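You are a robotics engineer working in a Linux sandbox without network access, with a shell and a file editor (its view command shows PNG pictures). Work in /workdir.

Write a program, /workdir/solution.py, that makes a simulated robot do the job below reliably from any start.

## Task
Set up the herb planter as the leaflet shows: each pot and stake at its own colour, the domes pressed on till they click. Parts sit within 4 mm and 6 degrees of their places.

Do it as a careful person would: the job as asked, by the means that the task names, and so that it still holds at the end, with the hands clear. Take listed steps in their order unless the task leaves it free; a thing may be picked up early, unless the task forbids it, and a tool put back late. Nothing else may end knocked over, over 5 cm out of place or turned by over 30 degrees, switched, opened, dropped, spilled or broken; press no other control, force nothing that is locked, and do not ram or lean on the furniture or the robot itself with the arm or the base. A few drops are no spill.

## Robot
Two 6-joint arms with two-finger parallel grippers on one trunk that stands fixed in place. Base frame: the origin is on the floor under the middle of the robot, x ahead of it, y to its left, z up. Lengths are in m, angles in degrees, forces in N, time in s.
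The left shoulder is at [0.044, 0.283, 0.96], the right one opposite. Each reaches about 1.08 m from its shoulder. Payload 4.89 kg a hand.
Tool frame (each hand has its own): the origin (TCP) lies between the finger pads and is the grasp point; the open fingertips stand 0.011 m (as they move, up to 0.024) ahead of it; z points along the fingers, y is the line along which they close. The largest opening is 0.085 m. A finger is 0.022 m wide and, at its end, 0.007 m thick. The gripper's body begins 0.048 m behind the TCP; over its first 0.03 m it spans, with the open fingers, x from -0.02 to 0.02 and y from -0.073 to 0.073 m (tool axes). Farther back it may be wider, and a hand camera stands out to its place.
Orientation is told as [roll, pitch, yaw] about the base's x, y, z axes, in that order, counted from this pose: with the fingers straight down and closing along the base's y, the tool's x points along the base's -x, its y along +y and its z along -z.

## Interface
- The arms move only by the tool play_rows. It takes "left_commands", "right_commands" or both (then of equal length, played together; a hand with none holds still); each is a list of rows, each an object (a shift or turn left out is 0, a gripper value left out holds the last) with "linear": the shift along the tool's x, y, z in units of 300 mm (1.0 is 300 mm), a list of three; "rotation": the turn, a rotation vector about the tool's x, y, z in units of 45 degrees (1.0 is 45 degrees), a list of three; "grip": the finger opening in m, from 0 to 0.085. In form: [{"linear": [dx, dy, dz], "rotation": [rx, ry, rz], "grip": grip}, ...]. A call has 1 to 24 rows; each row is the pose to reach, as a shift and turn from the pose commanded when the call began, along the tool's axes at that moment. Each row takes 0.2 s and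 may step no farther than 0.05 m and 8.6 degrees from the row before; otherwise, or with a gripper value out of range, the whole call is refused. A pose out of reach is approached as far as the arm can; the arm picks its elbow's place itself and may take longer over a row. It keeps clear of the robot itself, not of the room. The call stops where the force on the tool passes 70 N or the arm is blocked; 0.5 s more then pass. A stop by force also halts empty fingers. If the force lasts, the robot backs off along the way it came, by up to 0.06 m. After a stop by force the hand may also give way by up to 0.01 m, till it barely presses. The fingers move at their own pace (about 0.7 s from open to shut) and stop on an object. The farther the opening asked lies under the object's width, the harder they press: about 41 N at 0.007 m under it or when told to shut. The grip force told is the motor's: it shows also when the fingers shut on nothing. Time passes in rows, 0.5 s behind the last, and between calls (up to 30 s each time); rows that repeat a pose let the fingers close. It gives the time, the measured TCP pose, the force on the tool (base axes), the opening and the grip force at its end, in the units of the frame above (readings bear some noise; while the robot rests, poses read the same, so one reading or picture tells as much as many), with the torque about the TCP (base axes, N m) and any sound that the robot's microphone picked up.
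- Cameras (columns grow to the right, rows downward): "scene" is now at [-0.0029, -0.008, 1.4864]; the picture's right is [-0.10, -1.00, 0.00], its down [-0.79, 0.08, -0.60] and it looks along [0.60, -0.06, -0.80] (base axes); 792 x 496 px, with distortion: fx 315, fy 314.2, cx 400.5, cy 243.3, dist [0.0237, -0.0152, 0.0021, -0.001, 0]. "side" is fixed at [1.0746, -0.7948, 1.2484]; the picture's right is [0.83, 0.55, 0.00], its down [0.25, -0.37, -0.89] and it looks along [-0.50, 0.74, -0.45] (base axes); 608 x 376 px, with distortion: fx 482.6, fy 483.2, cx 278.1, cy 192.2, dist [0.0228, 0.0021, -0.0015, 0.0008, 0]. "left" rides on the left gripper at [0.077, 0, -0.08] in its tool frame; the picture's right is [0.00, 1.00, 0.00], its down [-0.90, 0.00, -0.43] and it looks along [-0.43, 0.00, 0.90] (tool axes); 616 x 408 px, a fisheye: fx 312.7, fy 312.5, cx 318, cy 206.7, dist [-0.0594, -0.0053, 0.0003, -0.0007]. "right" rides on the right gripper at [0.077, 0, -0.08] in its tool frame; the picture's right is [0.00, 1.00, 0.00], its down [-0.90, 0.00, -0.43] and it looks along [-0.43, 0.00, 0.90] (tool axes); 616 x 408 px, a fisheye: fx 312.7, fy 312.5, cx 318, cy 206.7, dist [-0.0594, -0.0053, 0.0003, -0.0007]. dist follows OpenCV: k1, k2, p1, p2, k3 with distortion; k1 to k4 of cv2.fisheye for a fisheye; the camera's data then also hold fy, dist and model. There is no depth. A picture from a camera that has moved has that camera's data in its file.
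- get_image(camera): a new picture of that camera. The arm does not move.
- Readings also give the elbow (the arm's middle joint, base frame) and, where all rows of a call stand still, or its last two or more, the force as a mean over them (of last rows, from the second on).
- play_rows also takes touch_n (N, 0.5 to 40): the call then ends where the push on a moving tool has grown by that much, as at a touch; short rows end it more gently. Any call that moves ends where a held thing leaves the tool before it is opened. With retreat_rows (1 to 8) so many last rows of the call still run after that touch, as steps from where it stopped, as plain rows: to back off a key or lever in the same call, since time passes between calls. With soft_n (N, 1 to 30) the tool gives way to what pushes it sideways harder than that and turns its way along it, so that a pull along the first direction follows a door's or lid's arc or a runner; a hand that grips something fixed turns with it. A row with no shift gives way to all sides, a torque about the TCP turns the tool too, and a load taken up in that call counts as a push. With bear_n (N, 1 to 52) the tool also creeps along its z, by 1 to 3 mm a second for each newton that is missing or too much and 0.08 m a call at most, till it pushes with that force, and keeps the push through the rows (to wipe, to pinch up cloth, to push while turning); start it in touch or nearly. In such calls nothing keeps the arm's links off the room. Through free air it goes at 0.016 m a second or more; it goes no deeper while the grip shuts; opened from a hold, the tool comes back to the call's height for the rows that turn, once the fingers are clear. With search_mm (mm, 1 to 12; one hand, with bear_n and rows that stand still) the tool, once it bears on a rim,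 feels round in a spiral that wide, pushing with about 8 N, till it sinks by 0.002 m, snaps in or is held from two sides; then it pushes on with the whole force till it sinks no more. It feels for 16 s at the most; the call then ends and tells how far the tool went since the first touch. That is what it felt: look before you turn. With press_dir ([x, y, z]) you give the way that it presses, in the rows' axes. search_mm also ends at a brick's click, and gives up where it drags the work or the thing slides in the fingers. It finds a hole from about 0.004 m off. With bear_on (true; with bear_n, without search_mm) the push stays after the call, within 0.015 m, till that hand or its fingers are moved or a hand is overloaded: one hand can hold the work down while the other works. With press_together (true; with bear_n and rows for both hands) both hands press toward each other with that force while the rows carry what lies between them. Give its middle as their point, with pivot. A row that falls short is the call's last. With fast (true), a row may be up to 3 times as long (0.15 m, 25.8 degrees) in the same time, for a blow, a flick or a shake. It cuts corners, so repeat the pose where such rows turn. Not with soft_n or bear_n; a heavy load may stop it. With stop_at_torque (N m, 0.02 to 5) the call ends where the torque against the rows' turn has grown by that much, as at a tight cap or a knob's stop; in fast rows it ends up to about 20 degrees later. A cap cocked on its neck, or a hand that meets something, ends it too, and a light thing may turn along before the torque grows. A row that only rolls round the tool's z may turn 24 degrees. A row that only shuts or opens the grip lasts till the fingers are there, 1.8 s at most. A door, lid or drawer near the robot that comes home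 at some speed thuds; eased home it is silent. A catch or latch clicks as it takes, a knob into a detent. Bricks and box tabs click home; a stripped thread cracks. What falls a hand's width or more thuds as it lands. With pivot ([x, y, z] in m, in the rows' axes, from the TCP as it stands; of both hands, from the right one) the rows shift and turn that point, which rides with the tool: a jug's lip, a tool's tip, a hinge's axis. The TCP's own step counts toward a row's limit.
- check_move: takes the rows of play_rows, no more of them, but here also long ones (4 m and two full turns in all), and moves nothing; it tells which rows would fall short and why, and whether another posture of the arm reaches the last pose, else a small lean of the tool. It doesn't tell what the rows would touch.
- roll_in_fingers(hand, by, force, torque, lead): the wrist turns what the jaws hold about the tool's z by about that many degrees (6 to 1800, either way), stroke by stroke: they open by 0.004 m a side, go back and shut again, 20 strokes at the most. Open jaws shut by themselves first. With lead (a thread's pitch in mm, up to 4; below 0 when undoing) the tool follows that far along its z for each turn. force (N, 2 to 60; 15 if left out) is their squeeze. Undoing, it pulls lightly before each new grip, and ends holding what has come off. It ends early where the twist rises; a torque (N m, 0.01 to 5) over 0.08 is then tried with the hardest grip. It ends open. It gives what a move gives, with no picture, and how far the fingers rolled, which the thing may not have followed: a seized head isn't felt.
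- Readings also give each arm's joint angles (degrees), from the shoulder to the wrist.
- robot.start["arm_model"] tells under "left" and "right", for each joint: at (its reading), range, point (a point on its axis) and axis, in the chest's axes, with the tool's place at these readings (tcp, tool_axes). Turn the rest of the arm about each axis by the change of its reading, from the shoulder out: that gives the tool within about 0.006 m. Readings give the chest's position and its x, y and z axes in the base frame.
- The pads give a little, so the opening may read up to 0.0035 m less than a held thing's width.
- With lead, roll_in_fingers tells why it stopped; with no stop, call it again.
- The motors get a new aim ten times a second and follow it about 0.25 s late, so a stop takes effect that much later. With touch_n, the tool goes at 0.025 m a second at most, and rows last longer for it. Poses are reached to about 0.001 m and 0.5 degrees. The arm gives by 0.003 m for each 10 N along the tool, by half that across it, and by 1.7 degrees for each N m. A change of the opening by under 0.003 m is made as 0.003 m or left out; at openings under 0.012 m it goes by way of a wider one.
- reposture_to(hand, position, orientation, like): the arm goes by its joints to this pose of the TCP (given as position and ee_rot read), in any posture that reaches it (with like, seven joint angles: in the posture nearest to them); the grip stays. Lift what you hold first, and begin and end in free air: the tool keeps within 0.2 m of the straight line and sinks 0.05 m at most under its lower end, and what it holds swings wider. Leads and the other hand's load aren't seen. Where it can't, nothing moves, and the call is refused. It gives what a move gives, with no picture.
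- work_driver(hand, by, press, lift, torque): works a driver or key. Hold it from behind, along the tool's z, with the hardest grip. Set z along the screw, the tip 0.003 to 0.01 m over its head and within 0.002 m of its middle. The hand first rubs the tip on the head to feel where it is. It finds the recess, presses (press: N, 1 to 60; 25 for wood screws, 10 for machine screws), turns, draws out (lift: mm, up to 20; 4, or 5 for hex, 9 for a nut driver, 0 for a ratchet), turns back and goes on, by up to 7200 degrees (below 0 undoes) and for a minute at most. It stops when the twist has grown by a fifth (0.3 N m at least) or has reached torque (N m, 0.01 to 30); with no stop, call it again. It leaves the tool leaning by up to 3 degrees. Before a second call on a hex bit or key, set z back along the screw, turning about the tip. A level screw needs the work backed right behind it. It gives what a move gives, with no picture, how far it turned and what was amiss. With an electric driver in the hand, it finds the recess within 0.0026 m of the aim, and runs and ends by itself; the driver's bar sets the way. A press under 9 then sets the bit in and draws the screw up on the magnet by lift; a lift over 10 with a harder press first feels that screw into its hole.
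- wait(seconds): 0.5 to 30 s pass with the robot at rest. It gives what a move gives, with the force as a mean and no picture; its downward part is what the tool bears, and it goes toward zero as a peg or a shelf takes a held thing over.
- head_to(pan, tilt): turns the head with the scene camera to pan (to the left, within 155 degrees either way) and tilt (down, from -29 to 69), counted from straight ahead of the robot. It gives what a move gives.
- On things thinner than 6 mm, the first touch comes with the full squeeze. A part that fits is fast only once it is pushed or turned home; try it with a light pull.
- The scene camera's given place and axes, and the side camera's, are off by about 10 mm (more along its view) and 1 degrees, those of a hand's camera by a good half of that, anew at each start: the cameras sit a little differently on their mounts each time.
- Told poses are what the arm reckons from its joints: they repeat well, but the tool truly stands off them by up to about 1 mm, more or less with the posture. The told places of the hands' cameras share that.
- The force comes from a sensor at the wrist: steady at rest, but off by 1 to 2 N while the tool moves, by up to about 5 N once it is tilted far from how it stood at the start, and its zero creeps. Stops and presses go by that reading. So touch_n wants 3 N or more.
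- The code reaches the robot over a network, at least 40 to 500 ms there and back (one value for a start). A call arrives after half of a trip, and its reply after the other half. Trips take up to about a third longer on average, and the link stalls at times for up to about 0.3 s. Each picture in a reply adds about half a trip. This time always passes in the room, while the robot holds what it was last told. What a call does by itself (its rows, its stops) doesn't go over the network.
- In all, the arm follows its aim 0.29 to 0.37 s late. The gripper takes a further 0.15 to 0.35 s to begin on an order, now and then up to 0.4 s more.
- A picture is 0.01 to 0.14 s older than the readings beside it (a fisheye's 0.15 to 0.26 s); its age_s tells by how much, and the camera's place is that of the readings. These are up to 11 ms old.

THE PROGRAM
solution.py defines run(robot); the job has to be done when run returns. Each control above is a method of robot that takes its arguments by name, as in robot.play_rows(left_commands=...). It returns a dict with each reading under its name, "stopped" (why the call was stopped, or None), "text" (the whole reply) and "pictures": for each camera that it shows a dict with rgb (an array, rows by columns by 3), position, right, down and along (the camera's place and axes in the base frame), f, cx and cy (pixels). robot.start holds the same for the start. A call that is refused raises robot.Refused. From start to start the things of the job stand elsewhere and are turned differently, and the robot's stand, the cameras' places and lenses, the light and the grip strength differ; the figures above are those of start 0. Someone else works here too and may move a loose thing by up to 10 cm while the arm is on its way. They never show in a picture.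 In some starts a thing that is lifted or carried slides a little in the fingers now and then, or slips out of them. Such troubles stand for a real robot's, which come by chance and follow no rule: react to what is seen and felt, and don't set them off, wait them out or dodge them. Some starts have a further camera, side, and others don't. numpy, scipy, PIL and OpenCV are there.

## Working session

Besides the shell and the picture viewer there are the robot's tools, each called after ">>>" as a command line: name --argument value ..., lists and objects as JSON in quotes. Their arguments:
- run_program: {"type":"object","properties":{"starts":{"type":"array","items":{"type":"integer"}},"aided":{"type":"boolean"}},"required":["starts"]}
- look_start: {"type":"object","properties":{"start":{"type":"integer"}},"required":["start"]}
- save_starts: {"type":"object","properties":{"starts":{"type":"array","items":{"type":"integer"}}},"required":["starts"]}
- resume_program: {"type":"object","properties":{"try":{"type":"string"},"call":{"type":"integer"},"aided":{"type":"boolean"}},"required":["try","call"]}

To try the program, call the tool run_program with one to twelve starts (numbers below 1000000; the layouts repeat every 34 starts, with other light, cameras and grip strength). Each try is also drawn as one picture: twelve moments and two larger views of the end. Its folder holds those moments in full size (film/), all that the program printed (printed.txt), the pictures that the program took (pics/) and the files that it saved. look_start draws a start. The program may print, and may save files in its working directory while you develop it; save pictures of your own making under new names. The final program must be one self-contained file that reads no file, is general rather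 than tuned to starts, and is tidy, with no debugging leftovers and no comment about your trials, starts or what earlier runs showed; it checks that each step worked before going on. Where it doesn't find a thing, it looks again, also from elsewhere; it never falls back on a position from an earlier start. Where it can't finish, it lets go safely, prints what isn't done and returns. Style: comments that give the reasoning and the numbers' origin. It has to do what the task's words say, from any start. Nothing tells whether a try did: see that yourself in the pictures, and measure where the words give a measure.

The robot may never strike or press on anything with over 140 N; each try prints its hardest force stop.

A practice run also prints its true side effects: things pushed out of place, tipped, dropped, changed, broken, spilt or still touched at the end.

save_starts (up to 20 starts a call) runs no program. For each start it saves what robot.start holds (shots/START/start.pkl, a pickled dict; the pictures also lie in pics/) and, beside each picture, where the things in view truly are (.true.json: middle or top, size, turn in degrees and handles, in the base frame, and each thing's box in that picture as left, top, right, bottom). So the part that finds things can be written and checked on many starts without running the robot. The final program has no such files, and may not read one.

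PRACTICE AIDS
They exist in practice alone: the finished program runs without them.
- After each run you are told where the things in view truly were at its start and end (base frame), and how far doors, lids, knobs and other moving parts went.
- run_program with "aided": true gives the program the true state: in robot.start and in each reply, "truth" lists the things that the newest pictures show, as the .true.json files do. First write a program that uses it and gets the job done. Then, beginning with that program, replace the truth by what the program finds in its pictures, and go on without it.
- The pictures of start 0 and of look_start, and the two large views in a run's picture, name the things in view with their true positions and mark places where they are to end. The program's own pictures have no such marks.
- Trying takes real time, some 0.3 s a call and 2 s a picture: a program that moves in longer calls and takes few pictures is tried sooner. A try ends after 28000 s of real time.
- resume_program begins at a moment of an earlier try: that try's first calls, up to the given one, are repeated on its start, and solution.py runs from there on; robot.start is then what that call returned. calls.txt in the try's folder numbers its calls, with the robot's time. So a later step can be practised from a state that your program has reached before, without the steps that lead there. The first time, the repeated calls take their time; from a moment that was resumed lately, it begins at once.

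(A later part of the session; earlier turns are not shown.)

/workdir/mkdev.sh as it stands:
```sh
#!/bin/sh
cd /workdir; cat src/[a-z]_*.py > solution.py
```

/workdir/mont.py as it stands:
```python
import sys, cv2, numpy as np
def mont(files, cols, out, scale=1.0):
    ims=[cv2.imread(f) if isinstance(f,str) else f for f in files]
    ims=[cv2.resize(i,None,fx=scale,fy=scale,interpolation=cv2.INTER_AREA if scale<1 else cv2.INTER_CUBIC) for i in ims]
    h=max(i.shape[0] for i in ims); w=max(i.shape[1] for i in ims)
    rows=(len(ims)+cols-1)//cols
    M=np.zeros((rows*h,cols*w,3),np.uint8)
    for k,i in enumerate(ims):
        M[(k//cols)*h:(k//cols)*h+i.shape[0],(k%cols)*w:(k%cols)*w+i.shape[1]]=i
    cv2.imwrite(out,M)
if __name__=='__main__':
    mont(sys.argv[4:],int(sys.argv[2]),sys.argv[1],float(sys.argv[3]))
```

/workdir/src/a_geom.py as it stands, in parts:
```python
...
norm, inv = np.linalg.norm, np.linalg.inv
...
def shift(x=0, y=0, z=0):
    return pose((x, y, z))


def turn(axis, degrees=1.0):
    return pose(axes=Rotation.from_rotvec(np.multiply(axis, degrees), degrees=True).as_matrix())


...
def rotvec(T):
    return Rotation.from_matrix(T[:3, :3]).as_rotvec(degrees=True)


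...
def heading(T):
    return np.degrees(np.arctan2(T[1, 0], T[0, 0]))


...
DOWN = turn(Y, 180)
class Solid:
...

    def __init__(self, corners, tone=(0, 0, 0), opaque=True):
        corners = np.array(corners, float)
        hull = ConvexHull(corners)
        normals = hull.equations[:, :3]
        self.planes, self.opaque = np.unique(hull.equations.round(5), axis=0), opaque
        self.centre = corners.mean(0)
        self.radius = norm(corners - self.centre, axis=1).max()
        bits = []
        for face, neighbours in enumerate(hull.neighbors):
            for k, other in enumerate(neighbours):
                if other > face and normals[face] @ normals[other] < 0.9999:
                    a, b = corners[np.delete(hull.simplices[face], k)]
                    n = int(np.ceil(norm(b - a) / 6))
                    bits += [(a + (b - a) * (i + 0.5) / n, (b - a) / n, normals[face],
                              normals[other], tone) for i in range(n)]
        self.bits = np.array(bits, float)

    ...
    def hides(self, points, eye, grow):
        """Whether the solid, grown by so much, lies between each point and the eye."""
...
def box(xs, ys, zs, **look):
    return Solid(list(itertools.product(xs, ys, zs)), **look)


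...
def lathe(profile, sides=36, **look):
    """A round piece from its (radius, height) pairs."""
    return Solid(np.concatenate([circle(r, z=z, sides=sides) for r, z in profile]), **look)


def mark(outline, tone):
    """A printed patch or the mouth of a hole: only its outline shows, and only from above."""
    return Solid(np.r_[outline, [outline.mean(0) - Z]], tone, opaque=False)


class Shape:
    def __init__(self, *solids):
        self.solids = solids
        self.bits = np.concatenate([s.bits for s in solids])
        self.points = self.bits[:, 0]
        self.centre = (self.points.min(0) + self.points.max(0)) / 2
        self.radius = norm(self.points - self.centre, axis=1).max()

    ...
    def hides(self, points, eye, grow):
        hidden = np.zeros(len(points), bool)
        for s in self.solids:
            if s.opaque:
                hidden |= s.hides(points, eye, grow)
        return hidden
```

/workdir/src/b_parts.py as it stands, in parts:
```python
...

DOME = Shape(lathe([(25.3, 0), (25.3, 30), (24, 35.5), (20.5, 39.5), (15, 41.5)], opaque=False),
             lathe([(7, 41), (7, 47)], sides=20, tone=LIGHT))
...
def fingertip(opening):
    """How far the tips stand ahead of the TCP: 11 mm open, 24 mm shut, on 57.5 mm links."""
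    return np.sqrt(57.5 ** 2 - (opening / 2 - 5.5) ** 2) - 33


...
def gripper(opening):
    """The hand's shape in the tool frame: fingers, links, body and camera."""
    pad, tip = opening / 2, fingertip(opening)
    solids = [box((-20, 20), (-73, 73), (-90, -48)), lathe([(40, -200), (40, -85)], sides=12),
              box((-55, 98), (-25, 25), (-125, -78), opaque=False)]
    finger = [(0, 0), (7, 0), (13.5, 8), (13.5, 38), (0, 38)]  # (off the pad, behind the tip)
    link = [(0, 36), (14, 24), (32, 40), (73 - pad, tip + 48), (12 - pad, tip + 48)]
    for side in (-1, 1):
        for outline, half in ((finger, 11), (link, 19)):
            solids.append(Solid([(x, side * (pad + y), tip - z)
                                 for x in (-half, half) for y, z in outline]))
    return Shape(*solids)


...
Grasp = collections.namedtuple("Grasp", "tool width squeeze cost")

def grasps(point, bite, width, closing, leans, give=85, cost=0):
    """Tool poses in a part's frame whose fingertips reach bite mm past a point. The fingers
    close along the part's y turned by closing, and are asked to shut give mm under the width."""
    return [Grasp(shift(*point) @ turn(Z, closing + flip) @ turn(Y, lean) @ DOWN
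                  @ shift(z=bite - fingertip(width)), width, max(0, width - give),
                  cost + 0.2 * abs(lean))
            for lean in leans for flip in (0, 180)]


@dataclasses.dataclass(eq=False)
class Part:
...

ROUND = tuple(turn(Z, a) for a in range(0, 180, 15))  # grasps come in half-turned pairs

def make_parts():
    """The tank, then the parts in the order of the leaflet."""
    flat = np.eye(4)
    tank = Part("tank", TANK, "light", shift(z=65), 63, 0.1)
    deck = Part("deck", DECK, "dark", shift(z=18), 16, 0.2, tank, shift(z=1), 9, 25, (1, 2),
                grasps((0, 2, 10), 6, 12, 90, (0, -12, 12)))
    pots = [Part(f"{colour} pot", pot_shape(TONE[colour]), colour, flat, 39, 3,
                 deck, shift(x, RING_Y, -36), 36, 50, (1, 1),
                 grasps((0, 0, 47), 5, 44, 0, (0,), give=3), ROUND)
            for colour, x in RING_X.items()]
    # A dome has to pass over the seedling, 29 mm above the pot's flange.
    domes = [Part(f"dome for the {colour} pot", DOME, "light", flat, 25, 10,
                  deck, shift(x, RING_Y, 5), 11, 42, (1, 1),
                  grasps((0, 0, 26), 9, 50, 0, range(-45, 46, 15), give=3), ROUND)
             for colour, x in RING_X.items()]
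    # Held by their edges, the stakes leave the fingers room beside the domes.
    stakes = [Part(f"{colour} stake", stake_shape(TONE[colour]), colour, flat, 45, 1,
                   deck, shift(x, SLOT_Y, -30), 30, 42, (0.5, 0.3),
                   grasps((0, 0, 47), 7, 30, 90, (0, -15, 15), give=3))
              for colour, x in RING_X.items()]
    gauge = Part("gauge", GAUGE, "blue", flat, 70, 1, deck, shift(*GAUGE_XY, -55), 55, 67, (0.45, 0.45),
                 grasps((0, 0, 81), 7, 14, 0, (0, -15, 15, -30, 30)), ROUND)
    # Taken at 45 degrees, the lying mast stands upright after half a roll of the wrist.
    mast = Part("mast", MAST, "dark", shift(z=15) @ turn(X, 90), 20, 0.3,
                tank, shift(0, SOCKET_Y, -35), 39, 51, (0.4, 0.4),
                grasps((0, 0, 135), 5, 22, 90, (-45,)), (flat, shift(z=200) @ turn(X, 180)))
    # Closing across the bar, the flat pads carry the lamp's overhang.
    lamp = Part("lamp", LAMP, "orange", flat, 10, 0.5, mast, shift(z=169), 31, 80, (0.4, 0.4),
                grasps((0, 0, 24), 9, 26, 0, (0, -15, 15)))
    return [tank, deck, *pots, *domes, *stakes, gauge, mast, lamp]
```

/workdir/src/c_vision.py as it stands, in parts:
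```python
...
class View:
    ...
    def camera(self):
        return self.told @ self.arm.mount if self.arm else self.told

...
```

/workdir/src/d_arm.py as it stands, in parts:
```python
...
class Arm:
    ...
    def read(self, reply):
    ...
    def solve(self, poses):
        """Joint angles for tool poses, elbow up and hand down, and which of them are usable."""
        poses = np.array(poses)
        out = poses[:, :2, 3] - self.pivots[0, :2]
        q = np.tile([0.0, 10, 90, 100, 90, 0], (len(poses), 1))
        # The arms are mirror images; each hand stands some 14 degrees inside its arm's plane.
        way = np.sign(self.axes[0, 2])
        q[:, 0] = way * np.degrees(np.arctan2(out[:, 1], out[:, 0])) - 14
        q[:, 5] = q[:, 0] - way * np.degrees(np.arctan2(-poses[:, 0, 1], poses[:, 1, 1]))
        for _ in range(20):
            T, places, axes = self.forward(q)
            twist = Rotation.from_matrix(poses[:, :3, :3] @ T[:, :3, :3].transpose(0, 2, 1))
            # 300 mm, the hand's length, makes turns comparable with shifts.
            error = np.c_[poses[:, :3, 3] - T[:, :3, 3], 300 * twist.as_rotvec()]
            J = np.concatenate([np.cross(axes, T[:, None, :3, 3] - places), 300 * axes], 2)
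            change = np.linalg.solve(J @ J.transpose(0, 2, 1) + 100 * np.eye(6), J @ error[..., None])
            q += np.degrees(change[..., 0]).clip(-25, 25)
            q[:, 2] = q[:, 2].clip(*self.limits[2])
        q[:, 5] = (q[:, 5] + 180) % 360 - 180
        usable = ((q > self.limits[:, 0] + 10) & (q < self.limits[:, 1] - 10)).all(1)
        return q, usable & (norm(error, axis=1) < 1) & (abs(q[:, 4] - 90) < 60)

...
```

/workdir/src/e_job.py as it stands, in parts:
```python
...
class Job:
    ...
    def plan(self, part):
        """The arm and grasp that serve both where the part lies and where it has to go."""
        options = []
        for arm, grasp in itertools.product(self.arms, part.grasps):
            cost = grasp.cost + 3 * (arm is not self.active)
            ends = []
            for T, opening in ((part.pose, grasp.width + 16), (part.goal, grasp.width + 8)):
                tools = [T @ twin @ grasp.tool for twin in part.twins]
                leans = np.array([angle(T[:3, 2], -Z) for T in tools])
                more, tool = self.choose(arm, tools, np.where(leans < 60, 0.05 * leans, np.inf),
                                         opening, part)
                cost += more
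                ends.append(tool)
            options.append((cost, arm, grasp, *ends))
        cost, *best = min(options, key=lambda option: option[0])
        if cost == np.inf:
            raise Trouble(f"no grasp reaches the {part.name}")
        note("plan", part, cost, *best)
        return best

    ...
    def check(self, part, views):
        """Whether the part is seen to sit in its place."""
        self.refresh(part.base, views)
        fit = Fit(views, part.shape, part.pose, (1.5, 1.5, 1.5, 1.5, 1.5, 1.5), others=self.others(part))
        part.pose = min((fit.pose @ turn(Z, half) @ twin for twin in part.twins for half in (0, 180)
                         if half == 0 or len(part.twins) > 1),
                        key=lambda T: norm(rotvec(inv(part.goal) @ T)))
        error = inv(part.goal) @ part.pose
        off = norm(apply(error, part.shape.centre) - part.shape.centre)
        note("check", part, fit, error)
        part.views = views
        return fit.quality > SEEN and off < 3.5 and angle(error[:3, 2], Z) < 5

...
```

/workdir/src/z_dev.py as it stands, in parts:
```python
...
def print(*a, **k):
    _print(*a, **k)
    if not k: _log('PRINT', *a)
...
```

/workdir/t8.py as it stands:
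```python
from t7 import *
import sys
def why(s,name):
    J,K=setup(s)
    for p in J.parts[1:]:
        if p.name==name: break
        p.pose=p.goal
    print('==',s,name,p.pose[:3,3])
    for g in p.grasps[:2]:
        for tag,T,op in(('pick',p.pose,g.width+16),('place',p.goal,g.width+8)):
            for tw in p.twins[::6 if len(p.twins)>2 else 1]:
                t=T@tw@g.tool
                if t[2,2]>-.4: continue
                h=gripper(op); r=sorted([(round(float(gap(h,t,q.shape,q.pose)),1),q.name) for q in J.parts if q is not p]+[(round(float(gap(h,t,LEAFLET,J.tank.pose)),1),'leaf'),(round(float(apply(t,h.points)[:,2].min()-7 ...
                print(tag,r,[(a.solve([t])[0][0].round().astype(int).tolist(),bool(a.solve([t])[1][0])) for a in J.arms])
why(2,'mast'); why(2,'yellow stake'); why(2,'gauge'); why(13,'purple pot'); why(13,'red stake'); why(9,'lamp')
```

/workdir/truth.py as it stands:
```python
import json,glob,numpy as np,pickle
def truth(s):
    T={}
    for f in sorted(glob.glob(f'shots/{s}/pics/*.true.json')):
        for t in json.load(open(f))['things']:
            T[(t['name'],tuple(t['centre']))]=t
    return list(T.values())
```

```bash
cd /workdir; python3 - <<'EOF'
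import re
s=open('src/a_geom.py').read()
s=s.replace("def __init__(self, corners, tone=(0, 0, 0), opaque=True):","def __init__(self, corners, tone=(0, 0, 0), flat=False):")
s=s.replace("""        self.planes, self.opaque = np.unique(hull.equations.round(5), axis=0), opaque
        self.centre = corners.mean(0)
        self.radius = norm(corners - self.centre, axis=1).max()
""","""        self.planes, self.flat = np.unique(hull.equations.round(5), axis=0), flat
""")
s=s.replace("tone, opaque=False)","tone, flat=True)")
s=s.replace("        self.solids = solids\n","        self.solids = [s for s in solids if not s.flat]\n")
a=s.index("        hidden = np.zeros(len(points), bool)")
s=s[:a]+"        return np.any([s.hides(points, eye, grow) for s in self.solids], 0)\n\n\n"
open('src/a_geom.py','w').write(s)
s=open('src/b_parts.py').read()
s=s.replace("(15, 41.5)], opaque=False)","(15, 41.5)])")
s=s.replace('''    """The hand's shape in the tool frame: fingers, links, body and camera."""
    pad, tip = opening / 2, fingertip(opening)
    solids = [box((-20, 20), (-73, 73), (-90, -48)), lathe([(40, -200), (40, -85)], sides=12),
              box((-55, 98), (-25, 25), (-125, -78), opaque=False)]
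''','''    """The hand's shape in the tool frame: body, wrist, camera bracket, fingers and links."""
    pad, tip, span = opening / 2, fingertip(opening), min(73, 64 + opening / 7)
    solids = [box((-20, 20), (-span, span), (-90, -48)), lathe([(40, -200), (40, -85)], sides=12),
              box((-55, 98), (-25, 25), (-125, -82))]
''')
s=s.replace("(73 - pad, tip + 48)","(span - pad, tip + 48)")
a=s.index("def grasps("); b=s.index("@dataclasses")
s=s[:a]+'''def grasps(point, below, width, closing, leans, give=85, cost=0):
    """Tool poses in a part's frame, aimed at a point, with the fingers' lowest corner so far
    below it. They close along the part's y turned by closing, to give mm under the width."""
    found = []
    for lean, flip in itertools.product(leans, (0, 180)):
        bite = (below - 11 * abs(np.sin(np.radians(lean)))) / np.cos(np.radians(lean))
        tool = (shift(*point) @ turn(Z, closing + flip) @ turn(Y, lean) @ DOWN
                @ shift(z=bite - fingertip(width)))
        found.append(Grasp(tool, width, max(0, width - give), cost + 0.2 * abs(lean)))
    return found


'''+s[b:]
s=s.replace("grasps((0, 2, 10), 6, 12, 90, (0, -12, 12))","grasps((0, 2, 10), 7, 12, 90, (0, -15, 15))")
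s=s.replace("grasps((0, 0, 47), 5, 44, 0, (0,), give=3)","grasps((0, 0, 47), 5, 44, 0, (0, -15, 15), give=3)")
s=s.replace("grasps((0, 0, 26), 9, 50,","grasps((0, 0, 26), 11, 50,")
s=s.replace("grasps((0, 0, 47), 7, 30, 90, (0, -15, 15), give=3)","grasps((0, 0, 47), 8, 30, 90, (0, -15, 15, -30, 30), give=3)")
s=s.replace("grasps((0, 0, 81), 7, 14,","grasps((0, 0, 82), 8, 14,")
s=s.replace("grasps((0, 0, 135), 5, 22,","grasps((0, 0, 135), 11.5, 22,")
s=s.replace("grasps((0, 0, 24), 9, 26, 0, (0, -15, 15))","grasps((0, 0, 25), 11, 26, 0, range(-45, 46, 15))")
open('src/b_parts.py','w').write(s)
s=open('src/d_arm.py').read()
s=s.replace("""        usable = ((q > self.limits[:, 0] + 10) & (q < self.limits[:, 1] - 10)).all(1)
""","""        usable = ((q > self.limits[:, 0] + 6) & (q < self.limits[:, 1] - 6)).all(1)
""")
open('src/d_arm.py','w').write(s)
EOF
python3 t7.py 2 9 13 11 28; sed -i 's/^why(2.*/why(2,"mast")/' t8.py; python3 t8.py
```

```text
2 13s deck:r4/0 green :r0/0 yellow:r1/0 purple:r1/0 red po:r1/0 dome f:r1/0 dome f:r1/0 dome f:r2/0 dome f:r2/0 green :r2/0 yellow:r2/0 purple:r5/0 red st:r2/0 gauge:r14/15 NO GRASP REACHES THE MAST lamp:l4/0
9 9s deck:l7/0 green :r6/0 yellow:r7/15 purple:l13/15 red po:l3/0 dome f:l2/0 dome f:l1/0 dome f:l6/15 dome f:l0/0 green :r10/15 yellow:r6/0 purple:r11/30 red st:r13/30 gauge:l16/15 mast:l17/45 lamp:l20/45
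13 10s deck:l6/0 green :l7/0 yellow:l10/15 purple:l11/15 red po:l4/0 dome f:l2/0 dome f:l1/0 dome f:l5/15 dome f:l0/0 green :l11/0 yellow:r10/15 purple:l12/0 red st:l10/0 gauge:l13/15 mast:l18/45 lamp:l1/0
11 12s deck:r4/0 green :r0/0 yellow:r2/0 purple:r1/0 red po:r0/0 dome f:r0/0 dome f:r2/0 dome f:r1/0 dome f:r1/0 green :r5/15 yellow:r2/0 purple:r6/15 red st:r2/0 gauge:r14/15 NO GRASP REACHES THE MAST NO GRASP REACHES THE LAMP
28 10s deck:l6/0 green :l6/0 yellow:l6/0 purple:l10/15 red po:l4/0 dome f:l1/0 dome f:l1/0 dome f:l3/0 dome f:l0/0 green :l11/0 yellow:r10/15 purple:l12/0 red st:l10/0 gauge:l13/15 mast:l18/45 lamp:l1/0
== 2 mast [1017.71  -99.29  766.  ]
pick [(4.5, 'floor'), (16.2, 'leaf')] [([15, 134, 2, -316, 50, 59], False), ([14, 79, 26, -247, 111, -14], False)]
place [(43.5, 'dome for the yellow pot'), (43.7, 'dome for the purple pot')] [([35, 44, 74, 127, 134, 77], True), ([17, 34, 101, 177, 71, -20], True)]
pick [(4.5, 'floor'), (45.2, 'gauge')] [([38, 129, 2, 50, 135, -106], False), ([-3, 60, 76, 169, 58, 142], True)]
place [(60.4, 'tank'), (69.9, 'deck')] [([10, 54, 44, 69, 55, -135], True), ([22, 111, 2, -28, 91, 152], False)]
```

```bash
cd /workdir; python3 - <<'EOF'
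s=open('src/b_parts.py').read()
s=s.replace("def grasps(point, below, width, closing, leans","def grasps(point, below, width, closings, leans")
s=s.replace("for lean, flip in itertools.product(leans, (0, 180)):","for lean, closing in itertools.product(leans, closings):").replace("closing + flip","closing").replace("turned by closing,","turned by a closing,")
s=s.replace("ROUND = tuple(turn(Z, a) for a in range(0, 180, 15))  # grasps come in half-turned pairs","ROUND = tuple(turn(Z, a) for a in range(0, 360, 15))\nBAR = tuple(end @ turn(Z, a) for end in (np.eye(4), shift(z=200) @ turn(X, 180)) for a in (0, 180))")
s=s.replace("7, 12, 90,","7, 12, (90, 270),").replace("5, 44, 0,","5, 44, (0,),").replace("11, 50, 0,","11, 50, (0,),").replace("8, 30, 90,","8, 30, (90, 270),").replace("8, 14, 0,","8, 14, (0,),").replace("11.5, 22, 90, (-45,)), (flat, shift(z=200) @ turn(X, 180)))","11.5, 22, (90,), (-45,)), BAR)").replace("11, 26, 0,","11, 26, (0, 180),")
open('src/b_parts.py','w').write(s)
s=open('src/e_job.py').read()
s=s.replace("""        part.pose = min((fit.pose @ turn(Z, half) @ twin for twin in part.twins for half in (0, 180)
                         if half == 0 or len(part.twins) > 1),
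""","""        part.pose = min((fit.pose @ twin for twin in part.twins),
""")
open('src/e_job.py','w').write(s)
s=open('t8.py').read()
s=s.replace("p.grasps[:2]","p.grasps[sl]").replace("def why(s,name)","def why(s,name,sl,st=1)").replace("p.twins[::6 if len(p.twins)>2 else 1]","p.twins[::st]").replace('why(2,"mast")','why(11,"lamp",slice(None)); why(2,"gauge",slice(0,1),1)').replace("[(a.solve([t])[0][0].round().astype(int).tolist(),bool(a.solve([t])[1][0])) for a in J.arms]","[bool(a.solve([t])[1][0]) for a in J.arms]").replace("print(tag,r","if tag==('pick' if name=='lamp' else 'place') and (name=='lamp' or heading(tw)>=0): print(tag,rotvec(inv(K)@t@inv(DOWN)).round(),r")
open('t8.py','w').write(s)
EOF
python3 t8.py;  python3 t7.py 2
```

```text
== 11 lamp [785.59 105.03 751.  ]
pick [ -67.   -3. -161.] [(-3.6, 'tank'), (2.7, 'mast')] [False, False]
pick [  2. -45.   6.] [(2.9, 'tank'), (7.9, 'deck')] [True, True]
pick [ -45.   -2. -168.] [(-5.3, 'mast'), (-5.1, 'tank')] [False, False]
pick [  2. -30.   6.] [(-4.2, 'tank'), (1.7, 'mast')] [True, True]
pick [ -23.   -1. -173.] [(-9.0, 'mast'), (-6.2, 'tank')] [True, True]
pick [  1. -15.   6.] [(-6.3, 'mast'), (-6.2, 'tank')] [True, True]
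pick [   0.   -0. -174.] [(-11.3, 'mast'), (-7.6, 'tank')] [True, True]
pick [0. 0. 6.] [(-11.3, 'mast'), (-7.6, 'tank')] [True, True]
pick [  23.    1. -173.] [(-6.2, 'mast'), (-6.2, 'tank')] [True, True]
pick [-1. 15.  6.] [(-9.0, 'mast'), (-6.2, 'tank')] [True, True]
pick [  45.    2. -168.] [(-4.2, 'tank'), (3.1, 'mast')] [True, True]
pick [-2. 30.  6.] [(-5.1, 'tank'), (-2.8, 'mast')] [False, False]
pick [  67.    3. -161.] [(2.7, 'tank'), (7.9, 'deck')] [True, True]
pick [-2. 45.  6.] [(-3.6, 'tank'), (2.7, 'mast')] [False, False]
== 2 gauge [ 861.  -154.   750.5]
place [-0.  0.  0.] [(-1.2, 'dome for the red pot'), (5.5, 'red pot')] [True, True]
place [ 0.  0. 15.] [(-3.2, 'dome for the red pot'), (5.2, 'red pot')] [True, True]
place [ 0. -0. 30.] [(-2.1, 'dome for the red pot'), (6.0, 'red pot')] [True, True]
place [ 0.  0. 45.] [(-1.0, 'dome for the red pot'), (3.5, 'red stake')] [True, True]
place [-0.  0. 60.] [(-2.6, 'dome for the red pot'), (1.0, 'red stake')] [True, True]
place [ 0.  0. 75.] [(-3.0, 'red stake'), (-2.3, 'dome for the red pot')] [True, True]
place [ 0. -0. 90.] [(-2.6, 'red stake'), (-0.5, 'dome for the red pot')] [True, True]
place [ -0.   0. 105.] [(-2.4, 'red stake'), (2.1, 'dome for the red pot')] [True, True]
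place [  0.   0. 120.] [(-3.1, 'red stake'), (7.3, 'dome for the red pot')] [True, True]
place [  0.   0. 135.] [(-0.7, 'red stake'), (9.8, 'dome for the red pot')] [True, True]
place [  0.  -0. 150.] [(1.3, 'red stake'), (5.4, 'dome for the red pot')] [True, True]
place [  0.  -0. 165.] [(1.7, 'dome for the red pot'), (4.1, 'red stake')] [True, True]
place [  0.  -0. 180.] [(-0.5, 'dome for the red pot'), (6.5, 'red pot')] [True, True]
2 8s deck:r4/0 green :r0/0 yellow:r1/0 purple:r1/0 red po:r0/0 dome f:r0/0 dome f:r1/0 dome f:r1/0 dome f:r1/0 green :r2/0 yellow:r2/0 purple:r5/0 red st:r2/0 gauge:r14/15 mast:r17/45 lamp:l4/0
```

```bash
cd /workdir; python3 - <<'EOF'
s=open('src/b_parts.py').read()
s=s.replace("ROUND = tuple(turn(Z, a) for a in range(0, 360, 15))","ROUND = tuple(turn(Z, a) for a in range(0, 360, 10))")
s=s.replace("grasps((0, 0, 25), 11, 26, (0, 180), range(-45, 46, 15)))","grasps((0, 0, 25), 11, 26, (0, 180), range(-30, 31, 15))\n                + grasps((0, 0, 22), 12, 34, (90, 270), range(-30, 31, 15), cost=8))")
open('src/b_parts.py','w').write(s)
s=open('src/e_job.py').read()
s=s.replace("grasp.width + 8","grasp.width + 7")
open('src/e_job.py','w').write(s)
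EOF
python3 t7.py 9 11 29 31 | cut -c1-300; ./mkdev.sh
```

```text
9 12s deck:l7/0 green :r6/0 yellow:r5/15 purple:l13/15 red po:l3/0 dome f:l1/0 dome f:l1/0 dome f:l5/15 dome f:l0/0 green :r10/15 yellow:r6/0 purple:r11/30 red st:r13/30 gauge:l14/0 mast:l17/45 lamp:l16/15
11 12s deck:r4/0 green :r0/0 yellow:r1/0 purple:r1/0 red po:r0/0 dome f:r0/0 dome f:r1/0 dome f:r1/0 dome f:r1/0 green :r5/15 yellow:r2/0 purple:r6/15 red st:r3/0 gauge:r13/30 mast:r17/45 lamp:l19/15
29 16s deck:r4/0 green :r0/0 yellow:r1/0 purple:r1/0 red po:r0/0 dome f:r0/0 dome f:r1/0 dome f:r1/0 dome f:r1/0 green :r2/0 yellow:r2/0 purple:r5/0 red st:r3/0 gauge:r12/0 mast:r17/45 lamp:r13/15
31 15s deck:r4/0 green :r0/0 yellow:r1/0 purple:r1/0 red po:r0/0 dome f:r0/0 dome f:r7/15 dome f:r1/0 dome f:r1/0 green :r6/15 yellow:r2/0 purple:l7/0 red st:l6/0 gauge:r18/30 mast:r17/45 lamp:l4/0
```

>>> run_program --starts '[2]' --aided true

```text
start 2: the program ran to its end; ended at 105 s after 39 calls; force stops 0; side effects: none; picture: runs/014_start2/film.png
truly, at the start (base frame, m): pot deck middle [0.575, -0.125, 0.773], turned -45.0 degrees; basil seedling pot middle [0.476, 0.09, 0.786], turned -45.0 degrees; basil stake middle [0.577, 0.245, 0.779], turned -45.0 degrees; dill seedling pot middle [0.354, 0.085, 0.786], turned -45.0 degrees; dill stake middle [0.509, 0.177, 0.779], turned -45.0 degrees; thyme seedling pot middle [0.412, 0.141, 0.786], turned -45.0 degrees; thyme stake middle [0.611, 0.278, 0.779], turned -45.0 degrees; cress seedling pot middle [0.401, 0.001, 0.786], turned 76.0 degrees; cress stake middle [0.543, 0.211, 0.779], turned -45.0 degrees; water gauge middle [0.861, -0.154, 0.795], turned -45.0 degrees; lamp mast middle [0.947, -0.17, 0.766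], turned -45.0 degrees; grow lamp middle [0.779, 0.079, 0.768], turned -45.0 degrees; clear dome middle [0.819, -0.214, 0.774], turned 53.0 degrees; clear dome middle [0.774, -0.373, 0.774], turned 120.0 degrees; clear dome middle [0.848, -0.283, 0.774], turned -45.0 degrees; clear dome middle [0.75, -0.26, 0.774], turned 32.0 degrees
truly, at the end (base frame, m): pot deck middle [0.575, -0.125, 0.773], turned -45.0 degrees; basil seedling pot middle [0.476, 0.09, 0.786], turned -45.0 degrees; basil stake middle [0.577, 0.245, 0.779], turned -45.0 degrees; dill seedling pot middle [0.354, 0.085, 0.786], turned -45.0 degrees; dill stake middle [0.509, 0.177, 0.779], turned -45.0 degrees; thyme seedling pot middle [0.412, 0.141, 0.786], turned -45.0 degrees; thyme stake middle [0.611, 0.278, 0.779], turned -45.0 degrees; cress seedling pot middle [0.401, 0.001, 0.786], turned 76.0 degrees; cress stake middle [0.543, 0.211, 0.779], turned -45.0 degrees; water gauge middle [0.861, -0.154, 0.795], turned -45.0 degrees; lamp mast middle [0.947, -0.17, 0.766], turned -45.0 degrees; grow lamp middle [0.779, 0.079, 0.768], turned -45.0 degrees; clear dome middle [0.819, -0.214, 0.774], turned 53.0 degrees; clear dome middle [0.774, -0.373, 0.774], turned 120.0 degrees; clear dome middle [0.848, -0.283, 0.774], turned -45.0 degrees; clear dome middle [0.75, -0.26, 0.774], turned 32.0 degrees
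Traceback (most recent call last):
  File "solution.py", line 1130, in run
    try: _run(_Robot(robot))
         ~~~~^^^^^^^^^^^^^^^
  File "solution.py", line 1053, in run
    Job(robot).run()
    ~~~~~~~~~~~~~~^^
  File "solution.py", line 1043, in run
    self.survey(self.deck.pose @ shift(0, 130, -18))
    ~~~~~~~~~~~^^^^^^^^^^^^^^^^^^^^^^^^^^^^^^^^^^^^^
  File "solution.py", line 833, in survey
    views = [self.look_at(apply(centre, (x, y, 0)), 290) for x, y in stations]
             ~~~~~~~~~~~~^^^^^^^^^^^^^^^^^^^^^^^^^^^^^^^
  File "solution.py", line 782, in look_at
    _, tool, arm = min(options, key=lambda option: option[0])
                   ~~~^^^^^^^^^^^^^^^^^^^^^^^^^^^^^^^^^^^^^^^
ValueError: min() iterable argument is empty

real 139s cpu 5s shots 16
```

```bash
cd /workdir; wc -l solution.py src/*; R=runs/014_start2; cat $R/log.txt | head -5; python3 mont.py v/a.png 4 .7 $R/s00*.png $R/s01*.png
```

```text
  1133 solution.py
   144 src/a_geom.py
   158 src/b_parts.py
   247 src/c_vision.py
   138 src/d_arm.py
   366 src/e_job.py
    80 src/z_dev.py
  2266 total
[20 52s p7] calibrated deck [  0.0   0.0 768.5] t0.0 y-0.0 q0.00 [0 0 0 0 0 0 0 0] [-4.9  0.6 -3.6][-0.1 -0.2  0.4] ERR[ 0.4 -0.3 -0.5] t0 y-0
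[39 104s p15] calibrated deck [  0.1   0.1 768.7] t0.0 y0.1 q0.00 [0 0 0 0 0 0 0 0] [-4.8  0.1 -4.7][-0.3 -0.2  0.4] ERR[ 0.5 -0.2 -0.3] t0 y-0
[39 104s p15] PRINT Traceback (most recent call last):
  File "solution.py", line 1130, in run
    try: _run(_Robot(robot))
```

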